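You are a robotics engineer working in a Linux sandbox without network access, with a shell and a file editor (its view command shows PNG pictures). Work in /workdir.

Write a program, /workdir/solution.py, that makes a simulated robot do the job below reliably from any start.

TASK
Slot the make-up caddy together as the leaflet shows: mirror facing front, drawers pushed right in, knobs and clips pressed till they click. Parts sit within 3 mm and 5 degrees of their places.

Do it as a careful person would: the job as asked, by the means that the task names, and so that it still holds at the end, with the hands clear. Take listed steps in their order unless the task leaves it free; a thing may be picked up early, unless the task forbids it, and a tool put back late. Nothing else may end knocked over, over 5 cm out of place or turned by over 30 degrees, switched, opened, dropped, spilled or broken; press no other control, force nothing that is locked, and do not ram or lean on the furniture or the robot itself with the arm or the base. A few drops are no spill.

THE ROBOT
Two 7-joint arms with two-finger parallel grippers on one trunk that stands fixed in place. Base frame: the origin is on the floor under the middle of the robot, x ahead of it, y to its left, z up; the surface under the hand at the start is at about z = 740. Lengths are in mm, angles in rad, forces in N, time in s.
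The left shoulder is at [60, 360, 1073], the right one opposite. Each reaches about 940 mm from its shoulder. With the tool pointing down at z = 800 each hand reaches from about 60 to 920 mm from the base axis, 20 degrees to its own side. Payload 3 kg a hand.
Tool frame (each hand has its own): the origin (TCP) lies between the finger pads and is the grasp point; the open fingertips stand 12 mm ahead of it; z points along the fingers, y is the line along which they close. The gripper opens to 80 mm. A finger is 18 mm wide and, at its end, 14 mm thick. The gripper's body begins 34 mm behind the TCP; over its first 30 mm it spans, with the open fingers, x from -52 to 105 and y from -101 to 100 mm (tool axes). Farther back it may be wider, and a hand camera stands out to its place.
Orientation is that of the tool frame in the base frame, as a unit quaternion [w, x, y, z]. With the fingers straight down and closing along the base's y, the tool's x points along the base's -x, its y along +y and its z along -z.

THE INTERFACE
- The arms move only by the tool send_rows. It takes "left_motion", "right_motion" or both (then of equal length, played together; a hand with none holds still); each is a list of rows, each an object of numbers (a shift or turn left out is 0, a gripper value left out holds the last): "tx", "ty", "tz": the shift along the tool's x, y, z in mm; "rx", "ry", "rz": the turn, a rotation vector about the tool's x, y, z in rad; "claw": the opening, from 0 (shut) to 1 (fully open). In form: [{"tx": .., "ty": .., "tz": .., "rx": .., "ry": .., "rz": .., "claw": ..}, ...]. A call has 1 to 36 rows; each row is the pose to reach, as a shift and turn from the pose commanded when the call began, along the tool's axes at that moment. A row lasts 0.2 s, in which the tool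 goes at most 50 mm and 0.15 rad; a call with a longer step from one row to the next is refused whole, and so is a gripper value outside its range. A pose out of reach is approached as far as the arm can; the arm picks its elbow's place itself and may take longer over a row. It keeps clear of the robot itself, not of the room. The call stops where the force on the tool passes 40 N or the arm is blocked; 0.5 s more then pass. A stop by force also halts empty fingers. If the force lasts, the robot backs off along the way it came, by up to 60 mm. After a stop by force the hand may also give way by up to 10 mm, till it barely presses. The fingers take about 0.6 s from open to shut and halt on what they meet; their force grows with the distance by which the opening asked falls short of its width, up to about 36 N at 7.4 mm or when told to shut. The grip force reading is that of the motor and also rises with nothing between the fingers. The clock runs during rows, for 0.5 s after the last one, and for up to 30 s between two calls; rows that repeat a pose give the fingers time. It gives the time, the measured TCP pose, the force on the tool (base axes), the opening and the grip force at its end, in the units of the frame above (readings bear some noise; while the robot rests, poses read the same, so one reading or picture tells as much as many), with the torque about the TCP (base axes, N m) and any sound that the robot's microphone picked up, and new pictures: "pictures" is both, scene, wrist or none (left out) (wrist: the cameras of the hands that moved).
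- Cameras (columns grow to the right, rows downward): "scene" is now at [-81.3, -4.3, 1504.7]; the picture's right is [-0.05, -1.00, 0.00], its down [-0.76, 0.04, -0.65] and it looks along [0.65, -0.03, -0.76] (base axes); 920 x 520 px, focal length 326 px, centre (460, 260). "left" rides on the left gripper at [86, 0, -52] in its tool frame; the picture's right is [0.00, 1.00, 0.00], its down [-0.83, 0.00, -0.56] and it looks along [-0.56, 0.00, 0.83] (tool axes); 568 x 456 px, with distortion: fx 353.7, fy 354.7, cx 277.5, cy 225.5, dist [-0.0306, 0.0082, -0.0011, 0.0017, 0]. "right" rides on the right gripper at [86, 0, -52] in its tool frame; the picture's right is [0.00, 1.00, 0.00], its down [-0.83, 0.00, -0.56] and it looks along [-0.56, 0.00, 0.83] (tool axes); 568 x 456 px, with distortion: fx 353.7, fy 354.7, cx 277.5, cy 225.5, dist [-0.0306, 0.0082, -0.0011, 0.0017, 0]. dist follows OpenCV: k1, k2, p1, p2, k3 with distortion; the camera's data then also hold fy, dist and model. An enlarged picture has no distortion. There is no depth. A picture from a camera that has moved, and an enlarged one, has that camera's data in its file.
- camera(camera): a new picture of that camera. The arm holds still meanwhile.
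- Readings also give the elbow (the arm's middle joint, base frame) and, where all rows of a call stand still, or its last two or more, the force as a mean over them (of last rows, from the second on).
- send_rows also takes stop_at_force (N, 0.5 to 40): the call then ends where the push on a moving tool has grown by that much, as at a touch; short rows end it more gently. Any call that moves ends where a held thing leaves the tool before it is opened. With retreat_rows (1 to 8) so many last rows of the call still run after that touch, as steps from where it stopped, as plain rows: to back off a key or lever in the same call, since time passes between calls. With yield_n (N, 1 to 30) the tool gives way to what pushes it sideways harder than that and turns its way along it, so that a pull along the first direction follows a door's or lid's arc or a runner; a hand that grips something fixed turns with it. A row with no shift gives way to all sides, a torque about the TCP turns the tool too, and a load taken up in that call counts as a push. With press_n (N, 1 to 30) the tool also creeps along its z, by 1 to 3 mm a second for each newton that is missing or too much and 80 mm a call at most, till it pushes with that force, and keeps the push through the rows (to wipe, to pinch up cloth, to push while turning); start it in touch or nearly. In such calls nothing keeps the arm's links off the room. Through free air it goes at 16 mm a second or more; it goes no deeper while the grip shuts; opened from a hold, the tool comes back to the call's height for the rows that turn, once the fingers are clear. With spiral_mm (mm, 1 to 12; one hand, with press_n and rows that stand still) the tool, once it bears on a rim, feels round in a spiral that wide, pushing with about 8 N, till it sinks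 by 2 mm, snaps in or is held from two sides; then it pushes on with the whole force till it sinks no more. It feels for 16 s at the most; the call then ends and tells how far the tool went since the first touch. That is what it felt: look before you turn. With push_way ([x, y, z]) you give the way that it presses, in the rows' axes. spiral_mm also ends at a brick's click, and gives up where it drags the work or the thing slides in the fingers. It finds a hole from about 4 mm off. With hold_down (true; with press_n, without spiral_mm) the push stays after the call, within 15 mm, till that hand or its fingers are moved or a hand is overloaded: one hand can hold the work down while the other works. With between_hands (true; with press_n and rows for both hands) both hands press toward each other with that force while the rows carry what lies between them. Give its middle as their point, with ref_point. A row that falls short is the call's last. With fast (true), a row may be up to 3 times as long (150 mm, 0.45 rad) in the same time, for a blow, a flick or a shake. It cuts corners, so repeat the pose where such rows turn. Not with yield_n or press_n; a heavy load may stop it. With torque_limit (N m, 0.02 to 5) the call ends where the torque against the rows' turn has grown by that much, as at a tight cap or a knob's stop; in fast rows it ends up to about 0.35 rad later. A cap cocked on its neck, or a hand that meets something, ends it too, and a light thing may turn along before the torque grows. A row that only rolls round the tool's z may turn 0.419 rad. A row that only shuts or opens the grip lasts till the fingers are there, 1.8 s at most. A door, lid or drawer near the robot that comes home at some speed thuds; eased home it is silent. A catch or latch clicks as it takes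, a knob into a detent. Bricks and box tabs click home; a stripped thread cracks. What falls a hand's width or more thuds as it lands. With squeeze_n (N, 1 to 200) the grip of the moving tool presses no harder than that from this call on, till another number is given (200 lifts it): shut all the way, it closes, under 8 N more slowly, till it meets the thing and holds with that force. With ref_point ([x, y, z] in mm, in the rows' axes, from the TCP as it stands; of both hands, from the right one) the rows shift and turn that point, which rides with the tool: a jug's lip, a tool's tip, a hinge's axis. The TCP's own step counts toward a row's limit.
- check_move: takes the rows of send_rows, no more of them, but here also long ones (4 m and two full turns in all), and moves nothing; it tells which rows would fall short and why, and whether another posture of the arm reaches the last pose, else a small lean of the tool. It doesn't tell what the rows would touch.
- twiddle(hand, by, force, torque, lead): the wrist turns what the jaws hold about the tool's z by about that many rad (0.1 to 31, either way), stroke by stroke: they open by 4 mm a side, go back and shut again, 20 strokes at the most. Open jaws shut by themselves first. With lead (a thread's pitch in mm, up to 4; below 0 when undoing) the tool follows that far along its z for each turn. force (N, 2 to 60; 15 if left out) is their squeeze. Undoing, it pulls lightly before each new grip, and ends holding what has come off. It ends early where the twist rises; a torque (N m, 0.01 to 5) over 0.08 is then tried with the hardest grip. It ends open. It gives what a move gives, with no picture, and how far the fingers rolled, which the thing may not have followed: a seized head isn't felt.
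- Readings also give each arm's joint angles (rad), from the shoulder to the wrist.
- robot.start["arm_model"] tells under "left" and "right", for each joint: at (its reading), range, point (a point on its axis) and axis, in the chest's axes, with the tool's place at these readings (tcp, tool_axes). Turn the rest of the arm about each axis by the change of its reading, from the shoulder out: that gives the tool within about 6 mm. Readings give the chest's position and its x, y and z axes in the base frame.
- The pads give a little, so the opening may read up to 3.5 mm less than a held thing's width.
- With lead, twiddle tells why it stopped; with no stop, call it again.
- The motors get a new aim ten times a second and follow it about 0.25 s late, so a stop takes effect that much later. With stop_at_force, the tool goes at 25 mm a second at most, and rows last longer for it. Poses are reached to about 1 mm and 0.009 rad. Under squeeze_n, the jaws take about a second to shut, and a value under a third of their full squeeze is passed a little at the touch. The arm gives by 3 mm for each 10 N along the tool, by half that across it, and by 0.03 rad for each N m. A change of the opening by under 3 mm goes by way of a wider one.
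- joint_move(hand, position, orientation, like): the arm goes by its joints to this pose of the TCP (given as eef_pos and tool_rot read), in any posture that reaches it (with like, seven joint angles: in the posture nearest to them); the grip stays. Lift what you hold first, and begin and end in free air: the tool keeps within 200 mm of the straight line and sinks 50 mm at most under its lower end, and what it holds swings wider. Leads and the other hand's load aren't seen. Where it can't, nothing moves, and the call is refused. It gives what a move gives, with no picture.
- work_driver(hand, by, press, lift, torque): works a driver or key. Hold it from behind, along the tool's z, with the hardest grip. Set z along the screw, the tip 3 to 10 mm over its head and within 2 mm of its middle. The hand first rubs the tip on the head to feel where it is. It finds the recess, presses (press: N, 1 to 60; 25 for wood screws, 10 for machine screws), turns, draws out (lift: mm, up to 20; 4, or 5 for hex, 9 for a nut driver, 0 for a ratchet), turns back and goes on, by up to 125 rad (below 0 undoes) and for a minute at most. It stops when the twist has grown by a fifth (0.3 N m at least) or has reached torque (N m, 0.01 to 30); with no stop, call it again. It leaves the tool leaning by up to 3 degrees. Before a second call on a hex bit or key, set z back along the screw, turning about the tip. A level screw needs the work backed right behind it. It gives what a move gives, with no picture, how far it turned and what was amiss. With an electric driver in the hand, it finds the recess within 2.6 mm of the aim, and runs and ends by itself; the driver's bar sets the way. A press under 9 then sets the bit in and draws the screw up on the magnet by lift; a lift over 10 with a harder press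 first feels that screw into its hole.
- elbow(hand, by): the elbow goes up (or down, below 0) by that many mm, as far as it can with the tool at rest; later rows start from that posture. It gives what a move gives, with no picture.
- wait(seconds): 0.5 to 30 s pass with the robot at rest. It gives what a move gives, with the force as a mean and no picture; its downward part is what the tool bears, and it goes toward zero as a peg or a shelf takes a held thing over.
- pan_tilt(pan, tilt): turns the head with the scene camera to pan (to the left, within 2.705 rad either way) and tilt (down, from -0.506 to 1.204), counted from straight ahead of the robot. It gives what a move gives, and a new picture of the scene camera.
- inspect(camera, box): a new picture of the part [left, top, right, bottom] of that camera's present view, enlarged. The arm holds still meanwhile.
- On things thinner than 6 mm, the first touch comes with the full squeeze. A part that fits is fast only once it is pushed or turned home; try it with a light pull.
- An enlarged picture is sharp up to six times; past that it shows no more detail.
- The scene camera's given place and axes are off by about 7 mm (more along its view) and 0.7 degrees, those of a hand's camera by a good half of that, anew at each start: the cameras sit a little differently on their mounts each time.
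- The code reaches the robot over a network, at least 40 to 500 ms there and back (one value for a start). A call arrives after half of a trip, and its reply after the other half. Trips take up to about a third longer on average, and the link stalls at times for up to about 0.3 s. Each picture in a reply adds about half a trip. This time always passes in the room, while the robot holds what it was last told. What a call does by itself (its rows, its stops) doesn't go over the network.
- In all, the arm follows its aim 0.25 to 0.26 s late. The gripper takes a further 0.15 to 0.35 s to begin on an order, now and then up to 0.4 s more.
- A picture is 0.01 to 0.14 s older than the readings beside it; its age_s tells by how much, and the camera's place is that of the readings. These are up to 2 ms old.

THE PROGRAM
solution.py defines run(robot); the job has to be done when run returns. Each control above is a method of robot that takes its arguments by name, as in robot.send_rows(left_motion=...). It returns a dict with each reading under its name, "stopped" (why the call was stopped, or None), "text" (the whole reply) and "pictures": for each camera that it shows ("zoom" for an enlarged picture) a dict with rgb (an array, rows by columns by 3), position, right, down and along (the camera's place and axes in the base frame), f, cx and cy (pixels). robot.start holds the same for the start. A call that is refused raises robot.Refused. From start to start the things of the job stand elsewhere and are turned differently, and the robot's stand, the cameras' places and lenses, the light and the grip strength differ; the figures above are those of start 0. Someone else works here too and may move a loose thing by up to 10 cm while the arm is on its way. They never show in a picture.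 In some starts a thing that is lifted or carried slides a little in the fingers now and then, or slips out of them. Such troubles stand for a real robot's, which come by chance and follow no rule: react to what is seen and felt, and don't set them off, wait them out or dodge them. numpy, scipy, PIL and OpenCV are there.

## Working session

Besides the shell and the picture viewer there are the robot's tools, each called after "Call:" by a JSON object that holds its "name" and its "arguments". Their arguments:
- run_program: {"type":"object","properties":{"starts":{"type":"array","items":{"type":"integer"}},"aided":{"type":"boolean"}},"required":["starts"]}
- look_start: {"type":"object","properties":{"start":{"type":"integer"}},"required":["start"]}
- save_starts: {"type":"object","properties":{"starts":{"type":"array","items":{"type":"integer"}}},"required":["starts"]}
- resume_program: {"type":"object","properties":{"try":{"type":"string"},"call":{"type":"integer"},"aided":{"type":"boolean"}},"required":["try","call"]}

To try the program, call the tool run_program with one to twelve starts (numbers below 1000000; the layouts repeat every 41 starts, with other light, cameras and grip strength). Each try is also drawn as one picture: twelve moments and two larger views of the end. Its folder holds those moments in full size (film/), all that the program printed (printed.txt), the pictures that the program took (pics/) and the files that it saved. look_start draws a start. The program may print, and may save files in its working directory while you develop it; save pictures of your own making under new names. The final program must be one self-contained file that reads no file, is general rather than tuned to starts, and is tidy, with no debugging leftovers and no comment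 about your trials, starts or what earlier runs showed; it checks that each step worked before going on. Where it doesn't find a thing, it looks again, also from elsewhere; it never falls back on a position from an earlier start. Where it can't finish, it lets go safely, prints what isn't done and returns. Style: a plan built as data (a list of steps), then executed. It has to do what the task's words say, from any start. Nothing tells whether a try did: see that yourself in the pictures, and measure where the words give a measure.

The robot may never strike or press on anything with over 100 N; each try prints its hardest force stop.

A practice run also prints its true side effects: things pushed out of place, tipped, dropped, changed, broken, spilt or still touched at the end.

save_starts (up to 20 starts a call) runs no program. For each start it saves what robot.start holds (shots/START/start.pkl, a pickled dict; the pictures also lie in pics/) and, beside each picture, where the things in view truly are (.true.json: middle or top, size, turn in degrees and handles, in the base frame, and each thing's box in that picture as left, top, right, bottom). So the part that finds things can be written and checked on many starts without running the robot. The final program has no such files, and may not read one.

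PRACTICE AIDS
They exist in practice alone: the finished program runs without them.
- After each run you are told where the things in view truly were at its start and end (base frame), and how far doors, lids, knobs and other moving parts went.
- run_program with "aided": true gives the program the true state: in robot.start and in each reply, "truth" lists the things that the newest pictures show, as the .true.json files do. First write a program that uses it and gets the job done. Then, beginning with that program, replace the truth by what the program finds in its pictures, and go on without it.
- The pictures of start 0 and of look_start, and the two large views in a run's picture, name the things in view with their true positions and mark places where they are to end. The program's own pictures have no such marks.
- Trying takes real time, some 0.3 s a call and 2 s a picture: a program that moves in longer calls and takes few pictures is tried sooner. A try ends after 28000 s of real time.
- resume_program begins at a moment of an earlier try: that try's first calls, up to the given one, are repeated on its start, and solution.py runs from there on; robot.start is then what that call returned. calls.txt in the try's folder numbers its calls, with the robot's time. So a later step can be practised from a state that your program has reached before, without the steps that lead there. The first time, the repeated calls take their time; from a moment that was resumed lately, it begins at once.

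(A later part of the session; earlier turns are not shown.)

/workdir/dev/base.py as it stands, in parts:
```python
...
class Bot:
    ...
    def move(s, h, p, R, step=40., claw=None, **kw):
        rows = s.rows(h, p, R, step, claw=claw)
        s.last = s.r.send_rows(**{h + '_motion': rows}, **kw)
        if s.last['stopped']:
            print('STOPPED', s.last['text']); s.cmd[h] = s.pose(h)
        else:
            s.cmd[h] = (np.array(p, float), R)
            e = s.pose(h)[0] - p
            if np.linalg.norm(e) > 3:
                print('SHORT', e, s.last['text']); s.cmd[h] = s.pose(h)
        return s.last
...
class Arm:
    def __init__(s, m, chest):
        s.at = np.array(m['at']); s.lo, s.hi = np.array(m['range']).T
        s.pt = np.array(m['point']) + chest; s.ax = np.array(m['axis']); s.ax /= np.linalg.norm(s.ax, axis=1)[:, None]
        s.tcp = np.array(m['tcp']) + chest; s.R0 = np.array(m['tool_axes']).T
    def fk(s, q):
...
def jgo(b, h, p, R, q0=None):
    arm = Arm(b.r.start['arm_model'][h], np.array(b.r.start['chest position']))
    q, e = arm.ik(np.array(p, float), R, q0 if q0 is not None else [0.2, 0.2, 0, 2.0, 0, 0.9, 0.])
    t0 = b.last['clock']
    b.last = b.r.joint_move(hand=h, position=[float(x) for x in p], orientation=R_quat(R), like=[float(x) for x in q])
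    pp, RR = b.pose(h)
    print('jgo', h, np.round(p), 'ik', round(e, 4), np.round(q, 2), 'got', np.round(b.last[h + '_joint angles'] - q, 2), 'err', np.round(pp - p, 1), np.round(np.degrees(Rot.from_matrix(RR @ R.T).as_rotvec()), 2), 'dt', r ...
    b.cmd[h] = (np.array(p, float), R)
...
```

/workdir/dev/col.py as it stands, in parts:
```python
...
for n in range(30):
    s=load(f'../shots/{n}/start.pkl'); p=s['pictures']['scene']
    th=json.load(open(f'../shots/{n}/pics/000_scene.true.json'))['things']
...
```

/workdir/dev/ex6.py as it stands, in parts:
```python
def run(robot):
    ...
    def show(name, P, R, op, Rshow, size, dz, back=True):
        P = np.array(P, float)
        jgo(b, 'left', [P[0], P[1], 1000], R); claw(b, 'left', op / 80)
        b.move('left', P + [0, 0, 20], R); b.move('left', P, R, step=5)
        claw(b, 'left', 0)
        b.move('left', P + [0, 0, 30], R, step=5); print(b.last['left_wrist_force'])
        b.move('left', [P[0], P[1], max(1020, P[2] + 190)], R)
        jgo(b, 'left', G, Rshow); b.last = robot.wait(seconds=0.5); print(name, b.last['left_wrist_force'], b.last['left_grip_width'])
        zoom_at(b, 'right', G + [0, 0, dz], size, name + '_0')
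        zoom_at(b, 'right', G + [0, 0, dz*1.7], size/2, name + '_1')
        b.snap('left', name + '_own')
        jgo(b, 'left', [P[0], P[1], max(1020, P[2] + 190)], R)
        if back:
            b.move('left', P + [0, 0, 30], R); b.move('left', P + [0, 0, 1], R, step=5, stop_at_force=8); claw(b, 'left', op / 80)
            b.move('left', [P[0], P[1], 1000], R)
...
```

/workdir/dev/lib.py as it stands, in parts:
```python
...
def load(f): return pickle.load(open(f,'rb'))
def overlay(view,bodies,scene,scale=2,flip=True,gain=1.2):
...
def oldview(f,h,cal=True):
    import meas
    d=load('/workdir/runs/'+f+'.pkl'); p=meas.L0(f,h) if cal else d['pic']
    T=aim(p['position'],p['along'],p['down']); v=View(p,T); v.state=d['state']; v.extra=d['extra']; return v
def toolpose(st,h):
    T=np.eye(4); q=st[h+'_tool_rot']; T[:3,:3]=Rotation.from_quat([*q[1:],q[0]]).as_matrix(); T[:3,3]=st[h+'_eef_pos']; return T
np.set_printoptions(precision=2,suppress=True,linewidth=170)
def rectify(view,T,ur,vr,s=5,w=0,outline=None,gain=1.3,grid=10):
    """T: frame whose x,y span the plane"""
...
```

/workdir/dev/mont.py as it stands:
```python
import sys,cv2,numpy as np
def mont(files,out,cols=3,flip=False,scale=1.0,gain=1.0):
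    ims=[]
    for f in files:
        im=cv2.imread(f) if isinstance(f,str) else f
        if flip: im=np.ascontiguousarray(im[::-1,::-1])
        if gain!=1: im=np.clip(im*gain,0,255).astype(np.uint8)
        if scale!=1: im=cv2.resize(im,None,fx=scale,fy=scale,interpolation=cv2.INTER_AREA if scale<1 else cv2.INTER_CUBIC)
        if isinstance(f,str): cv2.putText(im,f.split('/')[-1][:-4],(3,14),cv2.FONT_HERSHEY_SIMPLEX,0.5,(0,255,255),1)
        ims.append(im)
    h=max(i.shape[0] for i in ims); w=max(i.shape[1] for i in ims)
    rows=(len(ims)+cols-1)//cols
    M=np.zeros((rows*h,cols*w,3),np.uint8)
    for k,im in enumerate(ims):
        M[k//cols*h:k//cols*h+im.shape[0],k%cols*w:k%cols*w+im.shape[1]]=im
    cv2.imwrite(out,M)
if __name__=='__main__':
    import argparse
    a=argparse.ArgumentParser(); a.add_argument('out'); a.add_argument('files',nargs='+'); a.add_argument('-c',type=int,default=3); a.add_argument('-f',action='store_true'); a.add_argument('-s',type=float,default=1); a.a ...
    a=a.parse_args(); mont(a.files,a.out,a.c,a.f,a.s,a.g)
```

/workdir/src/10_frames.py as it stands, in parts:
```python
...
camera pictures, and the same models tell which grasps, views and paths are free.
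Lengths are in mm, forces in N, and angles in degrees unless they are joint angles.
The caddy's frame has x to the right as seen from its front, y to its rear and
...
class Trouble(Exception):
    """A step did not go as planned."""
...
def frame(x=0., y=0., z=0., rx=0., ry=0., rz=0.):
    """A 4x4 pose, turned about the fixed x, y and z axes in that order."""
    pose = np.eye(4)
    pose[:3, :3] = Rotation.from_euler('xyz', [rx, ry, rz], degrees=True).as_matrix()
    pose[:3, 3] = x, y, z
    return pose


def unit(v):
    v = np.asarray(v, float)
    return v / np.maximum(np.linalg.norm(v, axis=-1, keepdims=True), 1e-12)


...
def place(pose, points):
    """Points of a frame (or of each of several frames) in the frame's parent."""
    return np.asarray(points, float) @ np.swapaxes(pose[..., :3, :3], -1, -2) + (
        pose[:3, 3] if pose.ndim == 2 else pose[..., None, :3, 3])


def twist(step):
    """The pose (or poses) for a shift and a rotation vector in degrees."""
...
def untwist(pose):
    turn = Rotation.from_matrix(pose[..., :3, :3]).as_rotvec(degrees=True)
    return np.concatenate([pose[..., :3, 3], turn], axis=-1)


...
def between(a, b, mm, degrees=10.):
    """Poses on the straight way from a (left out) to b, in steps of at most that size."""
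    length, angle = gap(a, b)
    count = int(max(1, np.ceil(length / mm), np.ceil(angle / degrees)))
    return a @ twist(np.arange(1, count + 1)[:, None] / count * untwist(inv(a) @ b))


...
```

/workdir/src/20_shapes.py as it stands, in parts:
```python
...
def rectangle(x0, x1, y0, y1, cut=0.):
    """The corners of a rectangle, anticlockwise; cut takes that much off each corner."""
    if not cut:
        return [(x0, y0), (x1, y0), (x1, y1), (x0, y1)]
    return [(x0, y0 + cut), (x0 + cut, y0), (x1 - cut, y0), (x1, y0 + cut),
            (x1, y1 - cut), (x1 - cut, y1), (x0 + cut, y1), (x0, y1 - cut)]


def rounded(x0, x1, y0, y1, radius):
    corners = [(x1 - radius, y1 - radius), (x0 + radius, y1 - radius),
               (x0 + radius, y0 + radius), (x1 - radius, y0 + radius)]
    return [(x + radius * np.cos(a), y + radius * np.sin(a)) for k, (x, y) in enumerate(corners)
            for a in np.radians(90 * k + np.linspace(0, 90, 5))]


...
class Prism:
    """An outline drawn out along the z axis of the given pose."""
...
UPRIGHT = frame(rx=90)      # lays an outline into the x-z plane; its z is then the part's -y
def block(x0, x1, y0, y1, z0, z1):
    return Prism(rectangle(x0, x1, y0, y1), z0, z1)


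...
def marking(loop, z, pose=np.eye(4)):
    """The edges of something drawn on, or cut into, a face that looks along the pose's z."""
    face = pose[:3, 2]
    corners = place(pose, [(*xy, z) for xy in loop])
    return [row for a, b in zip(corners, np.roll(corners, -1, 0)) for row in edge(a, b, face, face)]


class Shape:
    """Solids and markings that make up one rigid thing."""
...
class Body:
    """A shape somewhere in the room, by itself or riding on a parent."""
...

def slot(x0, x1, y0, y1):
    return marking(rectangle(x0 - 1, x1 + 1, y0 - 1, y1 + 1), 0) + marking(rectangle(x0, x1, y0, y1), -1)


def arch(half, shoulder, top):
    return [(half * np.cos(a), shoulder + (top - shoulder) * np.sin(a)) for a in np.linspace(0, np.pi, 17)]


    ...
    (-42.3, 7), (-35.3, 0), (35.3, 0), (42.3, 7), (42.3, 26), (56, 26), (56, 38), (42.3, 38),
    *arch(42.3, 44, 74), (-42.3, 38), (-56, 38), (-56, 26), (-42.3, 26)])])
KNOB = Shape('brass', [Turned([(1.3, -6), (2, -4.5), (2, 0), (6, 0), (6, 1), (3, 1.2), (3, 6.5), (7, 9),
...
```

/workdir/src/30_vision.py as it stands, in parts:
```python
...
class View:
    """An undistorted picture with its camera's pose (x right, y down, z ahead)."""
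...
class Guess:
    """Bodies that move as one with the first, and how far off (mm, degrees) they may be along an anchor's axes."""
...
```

View /workdir/pics/m1.png

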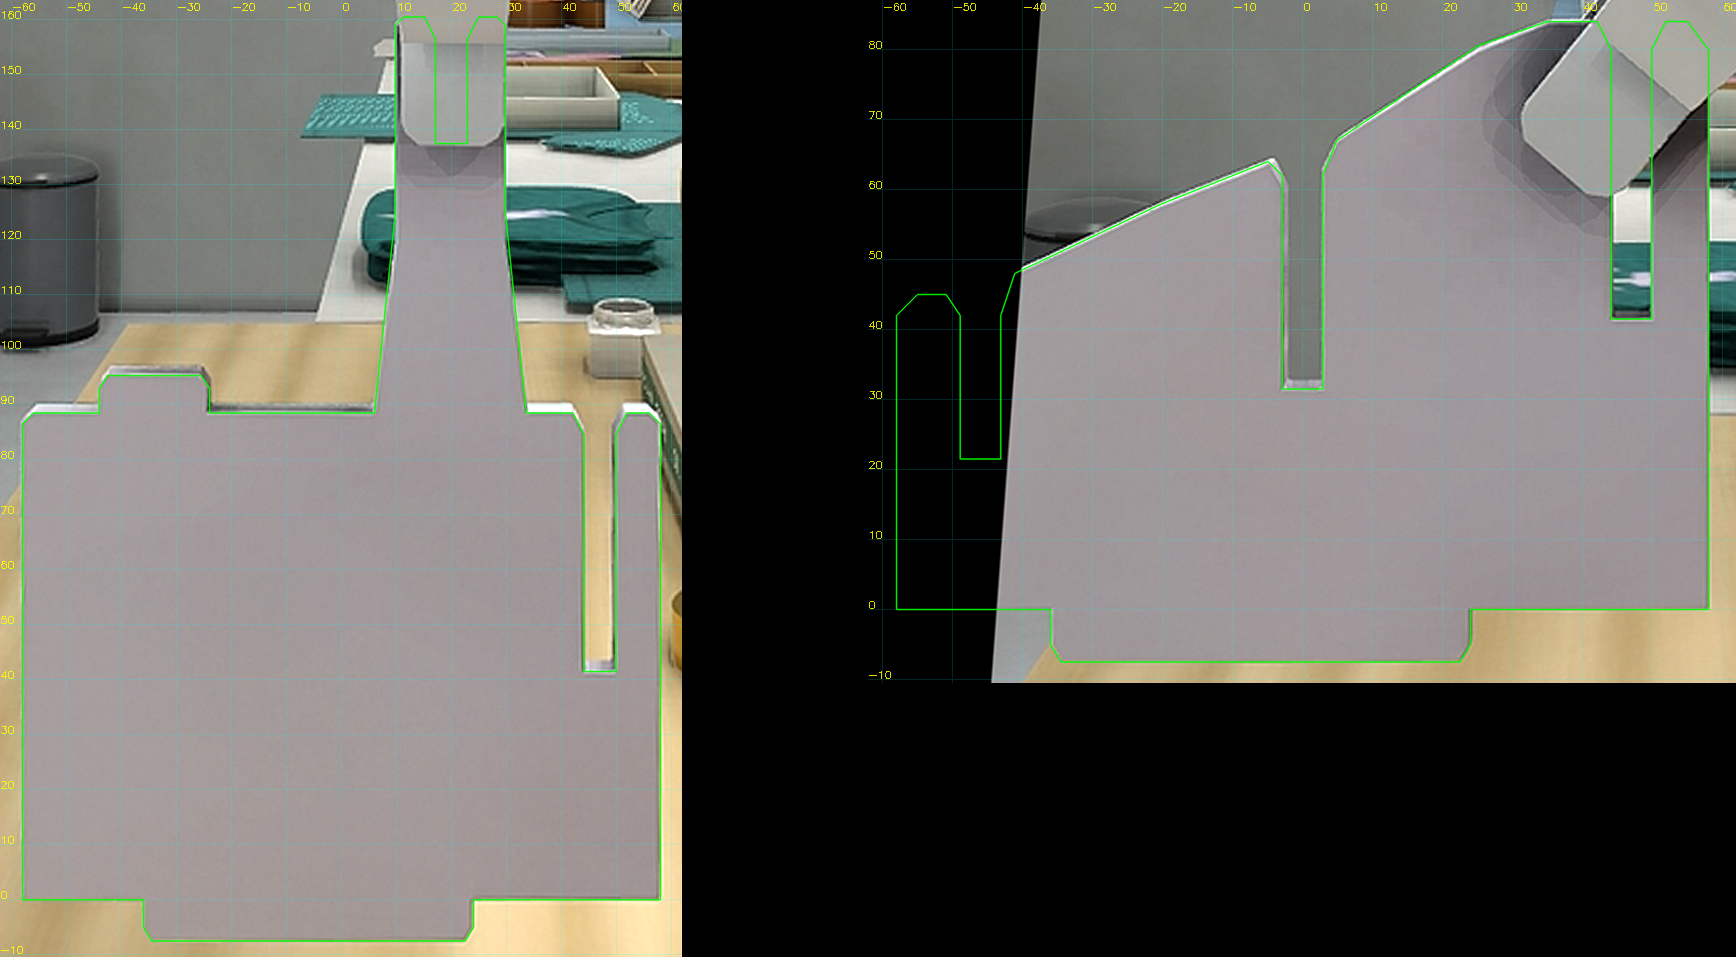

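View /workdir/pics/m2.png

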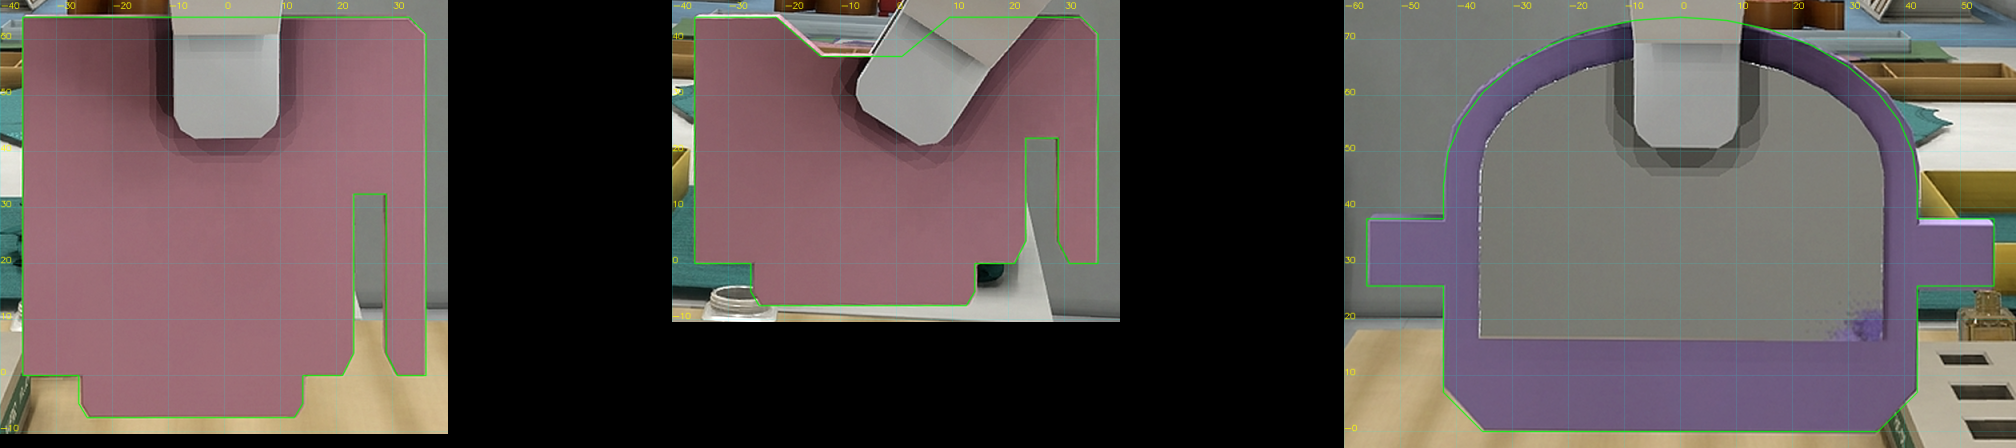

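```bash
cd /workdir/src && python - <<'E'
s=open('20_shapes.py').read()
s=s.replace("""    *arch(42.3, 44, 74), (-42.3, 38), (-56, 38), (-56, 26), (-42.3, 26)])])""","""    *arch(42.3, 46, 74), (-42.3, 38), (-56, 38), (-56, 26), (-42.3, 26)])],
    [marking([(-36, 16.5), (36, 16.5), *arch(36, 45, 67)], 3, UPRIGHT)])""")
s=s.replace('''def slot(x0, x1, y0, y1):
    return marking(rectangle(x0 - 1, x1 + 1, y0 - 1, y1 + 1), 0) + marking(rectangle(x0, x1, y0, y1), -1)


''','')
open('20_shapes.py','w').write(s)
E
cat > 40_arms.py <<'E'


# ---------------------------------------------------------------------- arms and hands

ALONG_X = frame(rx=90, rz=90)       # lays an outline into the y-z plane; its z is then the tool's x
PALM_SOLIDS = [
    Prism([(-101, -40), (-101, -100), (101, -100), (101, -40), (93, -34), (-93, -34)], -21, 21, pose=ALONG_X),
    block(-25, 25, -101, 101, -100, -48), block(-31, 31, -60, 60, -108, -66), block(-52, -25, -17, 17, -80, -42),
    Prism([(25, -102), (40, -102), (85, -78), (85, -62), (25, -88)], -14, 14, pose=UPRIGHT),
    Prism(rounded(-46, 46, -46, 46, 40), -160, -108), block(-25, 25, 40, 88, -145, -108)]
CAMERA_BOX = block(76, 113, -22, 22, -84, -45)
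FINGER_SOLIDS = [
    Prism([(-9, -6), (9, -6), (9, 9), (6, 12), (-6, 12), (-9, 9)], -14.5, 0, pose=UPRIGHT),
    Prism([(1, -3), (1, -34), (26, -34), (26, -28), (14.5, -3)], -10.5, 10.5, pose=ALONG_X)]
PALM = Shape(None, PALM_SOLIDS, step=0)
PALM_WITH_CAMERA = Shape(None, PALM_SOLIDS + [CAMERA_BOX], step=6)
FINGER = Shape(None, FINGER_SOLIDS, step=3)
FULL_OPENING = 80.


def finger_poses(opening):
    return frame(y=opening / 2), frame(y=-opening / 2, rz=180)


class Arm:
    """The kinematics of one arm; all methods work on several postures at once."""
    STRETCHED = .467        # the elbow's angle at full reach

    def __init__(self, model, chest):
        self.at, (self.low, self.high) = np.array(model['at']), np.array(model['range']).T
        self.points, self.axes = place(chest, model['point']), unit(model['axis']) @ chest[:3, :3].T
        self.tool = chest @ aim(model['tcp'], model['tool_axes'][2], model['tool_axes'][1])

    def forward(self, joints):
        """Tool poses, and each joint's point and axis."""
        pose = np.broadcast_to(np.eye(4), (len(joints), 4, 4))
        points, axes = [], []
        for point, axis, angle in zip(self.points, self.axes, (joints - self.at).T):
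            points.append(pose[:, :3, :3] @ point + pose[:, :3, 3])
            axes.append(pose[:, :3, :3] @ axis)
            turn = twist(np.c_[np.zeros((len(joints), 3)), np.degrees(angle)[:, None] * axis])
            turn[:, :3, 3] = point - turn[:, :3, :3] @ point
            pose = pose @ turn
        return pose @ self.tool, np.stack(points, 1), np.stack(axes, 1)

    def solve(self, poses):
        """Elbow-up postures for the tool poses, and how awkward each is (infinite if out of reach)."""
        poses = np.reshape(poses, (-1, 4, 4))
        ahead = poses[:, :3, 3] - 200 * poses[:, :3, 2] - self.points[0]
        joints = np.tile([0, .1, 0, 2., 0, 1., 0], (len(poses), 1))
        joints[:, 0] = np.arctan2(ahead[:, 1], ahead[:, 0])
        left = inv(self.forward(joints)[0]) @ poses
        joints[:, 6] = np.arctan2(left[:, 1, 0] - left[:, 0, 1], left[:, 0, 0] + left[:, 1, 1])
        floor, ceiling = np.r_[self.low[:6], -99], np.r_[self.high[:6], 99]
        floor[3] = self.STRETCHED + .05
        for count in range(45):
            tool, points, axes = self.forward(joints)
            turn = Rotation.from_matrix(poses[:, :3, :3] @ np.swapaxes(tool[:, :3, :3], 1, 2)).as_rotvec()
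            miss = np.c_[(poses - tool)[:, :3, 3] / 300, turn]
            jacobian = np.concatenate([np.cross(axes, tool[:, None, :3, 3] - points) / 300, axes], 2)
            inverse = jacobian @ inv(np.swapaxes(jacobian, 1, 2) @ jacobian + 5e-4 * np.eye(6))
            wish = -joints * [0, 0, .6, 0, .1, 0, 0] * (count < 35)
            change = wish + (inverse @ (miss - (wish[:, None] @ jacobian)[:, 0])[..., None])[..., 0]
            joints = np.clip(joints + change / np.maximum(abs(change).max(1, keepdims=True) / .4, 1), floor, ceiling)
        middle = (self.low[6] + self.high[6]) / 2
        joints[:, 6] = (joints[:, 6] - middle + np.pi) % (2 * np.pi) - np.pi + middle
        room = np.minimum(joints - np.maximum(self.low, floor - .05), self.high - joints).min(1)
        awkward = .3 / np.maximum(room, .01) + np.maximum(abs(joints[:, 4]) - 1.2, 0) + np.exp(-(joints[:, 5] / .25) ** 2)
        return joints, np.where((np.linalg.norm(miss, axis=1) < 2e-3) & (room > .1), awkward, np.inf)

    def balls(self, joints):
        """Centres and radii of balls that cover the links."""
        tool, points, axes = self.forward(joints)
        shoulder, elbow, wrist = points[:, 1], points[:, 3], points[:, 5]
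        balls = [(shoulder + f * (elbow - shoulder), r) for f, r in ((.4, 95), (.7, 100), (1, 135))]
        balls += [(elbow + f * (wrist - elbow), r) for f, r in ((.25, 85), (.45, 85), (.65, 105), (.82, 115))]
        balls += [(wrist + s * axes[:, 5], 62) for s in (-68, 0, 68)]
        balls += [(tool[:, :3, 3] - back * tool[:, :3, 2], 56) for back in (170, 210, 245)]
        return np.stack([centre for centre, _ in balls], 1), np.array([radius for _, radius in balls])


def read_pose(position, quaternion):
    pose = frame(*position)
    pose[:3, :3] = Rotation.from_quat(np.roll(quaternion, -1)).as_matrix()
    return pose


def camera_pose(picture):
    return aim(picture['position'], picture['along'], picture['down'])


class Hand:
    """One hand: its latest readings and its plain moves."""

    def __init__(self, name, robot):
        self.name, self.robot, self.other, self.load, self.busy = name, robot, None, None, False
        start = robot.start
        chest = aim(start['chest position'], start['chest axes'][2], start['chest axes'][1])
        self.arm = Arm(start['arm_model'][name], chest)
        self.side = np.sign(self.arm.points[0, 1])
        self.read(start)
        lens = start['pictures'][name]
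        self.eye = inv(self.pose) @ camera_pose(lens)
        self.focal, self.centre, self.size = lens['f'], np.array([lens['cx'], lens['cy']]), lens['rgb'].shape[1::-1]

    def read(self, reply):
        key = self.name + '_'
        self.pose = read_pose(reply[key + 'eef_pos'], reply[key + 'tool_rot'])
        self.joints, self.force = np.array(reply[key + 'joint angles']), np.array(reply[key + 'wrist_force'])
        self.opening = reply[key + 'grip_width']

    def call(self, control, **arguments):
        """Uses a control of the robot, and tells whether it ran to its end."""
        try:
            self.reply = getattr(self.robot, control)(**arguments)
        except self.robot.Refused as refusal:
            raise Trouble(f'{control} was refused: {refusal}')
        for hand in (self, self.other):
            hand.read(self.reply)
        return not self.reply['stopped']

    def rows(self, rows, **options):
        return self.call('send_rows', **{self.name + '_motion': rows}, **options)

    def line(self, *poses, pace=20., **options):
        """Takes the tool through the poses on straight lines, at most pace mm a row."""
        path = [self.pose]
        for pose in poses:
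            path.extend(between(path[-1], pose, pace, min(pace / 3 + .5, 6)))
        for first in range(0, len(path) - 1, 35):
            steps = untwist(inv(path[first]) @ np.array(path[first + 1:first + 36])) * np.repeat([1, np.pi / 180], 3)
            rows = [dict(zip(('tx', 'ty', 'tz', 'rx', 'ry', 'rz'), step)) for step in steps.tolist()]
            if not self.rows(rows + rows[-1:], **options):
                return False
        return True

    def trim(self, goal, point=(0, 0, 0), within=.35):
        """Corrects the tool till the given point of its frame stands right."""
        for _ in range(5):
            off = np.linalg.norm(place(goal, point) - place(self.pose, point))
            if off < within and gap(goal, self.pose)[1] < .3:
                break
            self.line(goal, pace=3)

    def jump(self, pose, joints):
        """Goes to a pose by the joints."""
        quaternion = np.roll(Rotation.from_matrix(pose[:3, :3]).as_quat(), 1)
        if not self.call('joint_move', hand=self.name, position=pose[:3, 3].tolist(),
                         orientation=quaternion.tolist(), like=joints.tolist()):
            raise Trouble(f'the {self.name} arm was stopped on its way: {self.reply["stopped"]}')

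    def spread(self, opening, **options):
        if abs(opening - self.opening) > 1 or not opening:
            self.rows([{'claw': float(np.clip(opening / FULL_OPENING, 0, 1))}], **options)

    def rest(self, seconds=.5):
        self.call('wait', seconds=seconds)

    def bodies(self, pose=None, palm=PALM_WITH_CAMERA):
        pose = self.pose if pose is None else pose
        return [Body(self.name, palm, pose)] + [Body(self.name, FINGER, pose @ p) for p in finger_poses(self.opening)]

    def picture(self, points):
        """An enlarged picture of the region that holds the points."""
        local = place(inv(self.pose @ self.eye), points)
        pixels = local[:, :2] / np.maximum(local[:, 2:], 10) * self.focal + self.centre
        reply = self.robot.inspect(camera=self.name, box=crop(pixels, self.size))
        return View(reply['pictures']['zoom'], self.pose @ self.eye, self.bodies(palm=PALM) + self.other.bodies(), self)


def crop(pixels, size, border=10):
    """A box of the picture's proportions round the pixels."""
    size = np.array(size)
    low, high = np.clip([pixels.min(0) - border, pixels.max(0) + border], 0, size)
    extent = size * np.clip(((high - low) / size).max(), 1 / 6, 1)
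    corner = np.clip((low + high - extent) / 2, 0, size - extent)
    return [int(round(value)) for value in (*corner, *(corner + extent))]
E
cd ../dev; cat > t3.py <<'E'
from lib import *
class R: start=load('../shots/0/start.pkl')
h=Hand('right',R); print(R.start.keys())
print(untwist(h.eye))
T=[frame(843,-75,830)@frame(rx=a)@frame(ry=180,rz=b) for a in (0,15,30) for b in (90,-90)]+[frame(400,-130,770)@frame(rx=a)@frame(ry=180,rz=-90) for a in (0,30,45,60)]+[frame(400,-130,770)@frame(rx=a)@frame(ry=180,rz=90) for a in (0,30,45,60)]
t=time.time(); q,a=h.arm.solve(np.array(T*40)); print(time.time()-t)
print(np.c_[q,a][:len(T)])
print(len(PALM_WITH_CAMERA.skin),len(FINGER.skin))
d=load('../runs/006_start0/rb0_0.pkl'); print({k:v for k,v in d['pic'].items() if k!='rgb'})
E
python t3.py
```

```text
dict_keys(['stopped', 'text', 'clock', 'left_eef_pos', 'left_tool_rot', 'left_wrist_force', 'left_torque', 'left_grip_width', 'left_grasp_force', 'left_joint angles', 'left_elbow', 'right_eef_pos', 'right_tool_rot', 'right_wrist_force', 'right_torque', 'right_grip_width', 'right_grasp_force', 'right_joint angles', 'right_elbow', 'chest position', 'chest axes', 'head pan, tilt', 'pictures', 'arm_model'])
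[ 86.2    0.   -53.   -26.77 -26.92  87.06]
0.12578487396240234
[[ 0.35  1.2  -0.    0.82  0.    1.25 -1.22   inf]
 [ 0.35  1.51 -0.    0.52  0.    1.48  1.92   inf]
 [ 0.27  1.17  0.05  0.82  0.22  1.09 -1.37   inf]
 [ 0.28  1.52  0.06  0.52  0.19  1.33  1.82   inf]
 [ 0.21  1.41  0.13  0.52  0.42  1.17 -1.49   inf]
 [ 0.21  1.41  0.13  0.52  0.42  1.17  1.65   inf]
 [ 0.59  0.34 -0.    2.65 -0.    0.15  2.17   inf]
 [ 0.55  0.35  0.03  2.55  1.71  0.43  0.48  1.19]
 [ 0.39  0.37  0.03  2.57  1.8   0.71  0.27  1.24]
 [ 0.23  0.46  0.05  2.56  1.77  1.    0.13  1.21]
 [ 0.59  0.34 -0.    2.65 -0.    0.15 -0.98  1.46]
 [ 0.55  0.35  0.03  2.55  1.71  0.43 -2.66  1.19]
 [ 0.39  0.37  0.03  2.57  1.8   0.71 -2.87  1.24]
 [ 0.23  0.46  0.05  2.56  1.77  1.   -3.01  1.21]]
6198 670
{'position': array([ 290.9,  -67.3, 1026.7]), 'right': array([ 0.,  1., -0.]), 'down': array([0.83, 0.  , 0.56]), 'along': array([ 0.56, -0.  , -0.83]), 'f': 560.5, 'cx': 284.1, 'cy': 226.0, 'age_s': 0.05}
```

```bash
cd /workdir/dev; python - <<'E'
import json,glob,numpy as np
names={}
for n in range(30):
    th={}
    for f in glob.glob(f'../shots/{n}/pics/*.true.json'):
        for t in json.load(open(f))['things']: th[(t['name'],tuple(t['centre']))]=t
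    b=[t for t in th.values() if t['name']=='long back board'][0]; o=np.array(b['centre'][:2])-[793,-75]
    for t in th.values(): names.setdefault(t['name'],[]).append(np.r_[np.array(t['centre'][:2])-o,t['foot_top_z'],t['tilt']])
for k,v in names.items(): v=np.array(v); print(k,len(v),v.min(0),v.max(0))
import pickle
z=[(round(pickle.load(open(f'../shots/{n}/start.pkl','rb'))['left_eef_pos'][2]),round(pickle.load(open(f'../shots/{n}/start.pkl','rb'))['right_eef_pos'][2])) for n in range(30)]; print(z)
E
cat > t4.py <<'E'
from lib import *
ims=[]
for f,h,T,ur,vr in (('006_start0/wl0_0','left',frame(0,0,762),(500,660),(85,265)),('006_start0/pk0_0','left',frame(0,0,762),(670,830),(85,300)),('006_start0/bb_0','right',frame(0,0,762),(720,830),(-220,70)),('006_start0/sh1_0','right',frame(0,0,743),(660,800),(-500,-220))):
    ims.append(rectify(oldview(f,h),T,ur,vr,3))
im=np.zeros((max(i.shape[0] for i in ims),sum(i.shape[1] for i in ims),3),np.uint8); x=0
for i in ims: im[:i.shape[0],x:x+i.shape[1]]=i; x+=i.shape[1]
cv2.imwrite('../pics/m1.png',im)
E
python t4.py
```

```text
caddy base 30 [ 437. -112.  740.  752.    0.] [563.  12. 740. 752.   0.]
sloping side wall 60 [578. 196. 746. 838.   0.] [578. 238. 746. 838.   0.]
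left post wall 30 [578. 151. 746. 914.   0.] [578. 152. 746. 914.   0.]
right post wall 30 [578. 115. 746. 914.   0.] [578. 115. 746. 914.   0.]
pocket front 60 [701. 144. 746. 797.   0.] [701. 240. 746. 797.   0.]
pocket divider 60 [746. 144. 746. 818.   0.] [746. 240. 746. 818.   0.]
arched mirror 30 [790. 192. 746. 820.   0.] [790. 192. 746. 820.   0.]
long back board 30 [793. -75. 746. 830.   0.] [793. -75. 746. 830.   0.]
drawer shelf 30 [ 720. -306.  744.  761.    0.] [ 734. -281.  756.  766.   10.]
window board 30 [ 722. -430.  756.  761.    0.] [ 730. -413.  756.  761.    0.]
small drawer 60 [ 438. -464.  740.  777.   90.] [ 606. -187.  740.  777.   90.]
brush cup 30 [341. -66. 740. 840.   0.] [774. 394. 740. 840.   0.]
[(1035, 1072), (1000, 980), (1057, 1050), (999, 1031), (1052, 1062), (1004, 1072), (1004, 1066), (1011, 1034), (1007, 991), (1084, 1079), (1036, 1067), (1057, 1031), (1077, 1020), (1031, 1076), (1064, 1004), (1030, 1050), (1032, 1050), (1010, 1008), (1050, 1080), (1050, 1081), (987, 1027), (1054, 1081), (989, 989), (989, 1010), (1010, 1033), (1032, 1011), (1062, 1043), (1087, 1007), (992, 1056), (1026, 1073)]
```

View /workdir/pics/m1.png

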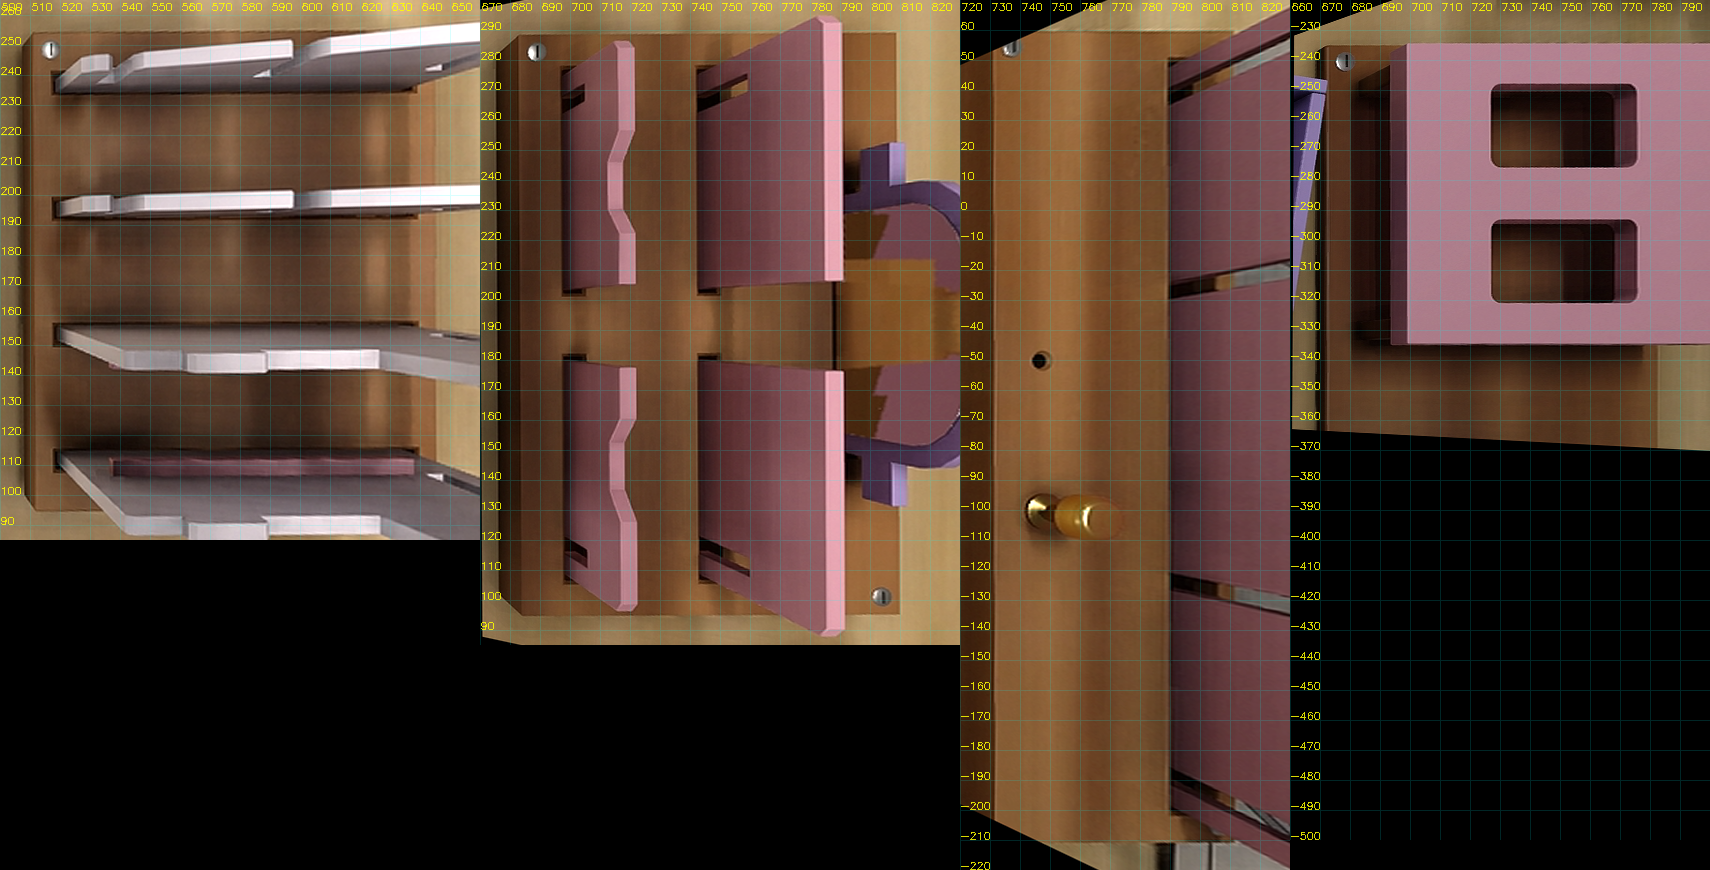

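```bash
cd /workdir/dev; cat > t1.py <<'E'
from lib import *
v=oldview('006_start0/wl0_0','left'); v2=oldview('006_start0/wl1_0','left')
rack=Body('rack',Shape('brown',[block(511,645,95,255,740,762)]),np.eye(4))
B=[Body('rp',RIGHT_POST_WALL,frame(578,112,753.5)),Body('lp',LEFT_POST_WALL,frame(578,154,753.5)),Body('s1',SIDE_WALL,frame(578,196,753.5)),Body('s2',SIDE_WALL,frame(578,238,753.5))]
ims=[]
for k in range(2):
  G=[Guess([b],[5,5,1,2,.5,1]) for b in B]
  (refine if k==0 else fit)(G,[v,v2],B+[rack])
  for g in G: print(untwist(g.bodies[0].pose),g.seen,round(g.support,2))
  o=overlay(v,B[2:3],B+[rack],4); ims.append(o[400:1620,900:1120]); o=overlay(v2,B[2:3],B+[rack],2.5); ims.append(o[400:1000,380:1080])
im=np.zeros((1220,1840,3),np.uint8); x=0
for i in ims: im[:i.shape[0],x:x+i.shape[1]]=i; x+=i.shape[1]
cv2.imwrite('../pics/m1.png',im)
E
python t1.py
```

```text
[578.82 111.36 753.45  -0.14   0.02   0.21] 687 0.89
[578.03 153.59 753.42  -0.07   0.24   0.19] 639 0.88
[577.98 195.6  752.92  -0.17   0.16   0.26] 477 0.84
[577.94 237.71 752.9   -0.13  -0.04   0.3 ] 509 0.93
[578.91 111.17 753.26  -0.16   0.02   0.21] 686 0.89
[578.15 153.46 753.26  -0.09   0.23   0.19] 638 0.87
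[577.86 197.92 752.69   1.93   0.15   1.07] 420 0.87
[578.03 237.64 752.74  -0.13  -0.01   0.28] 509 0.92
```

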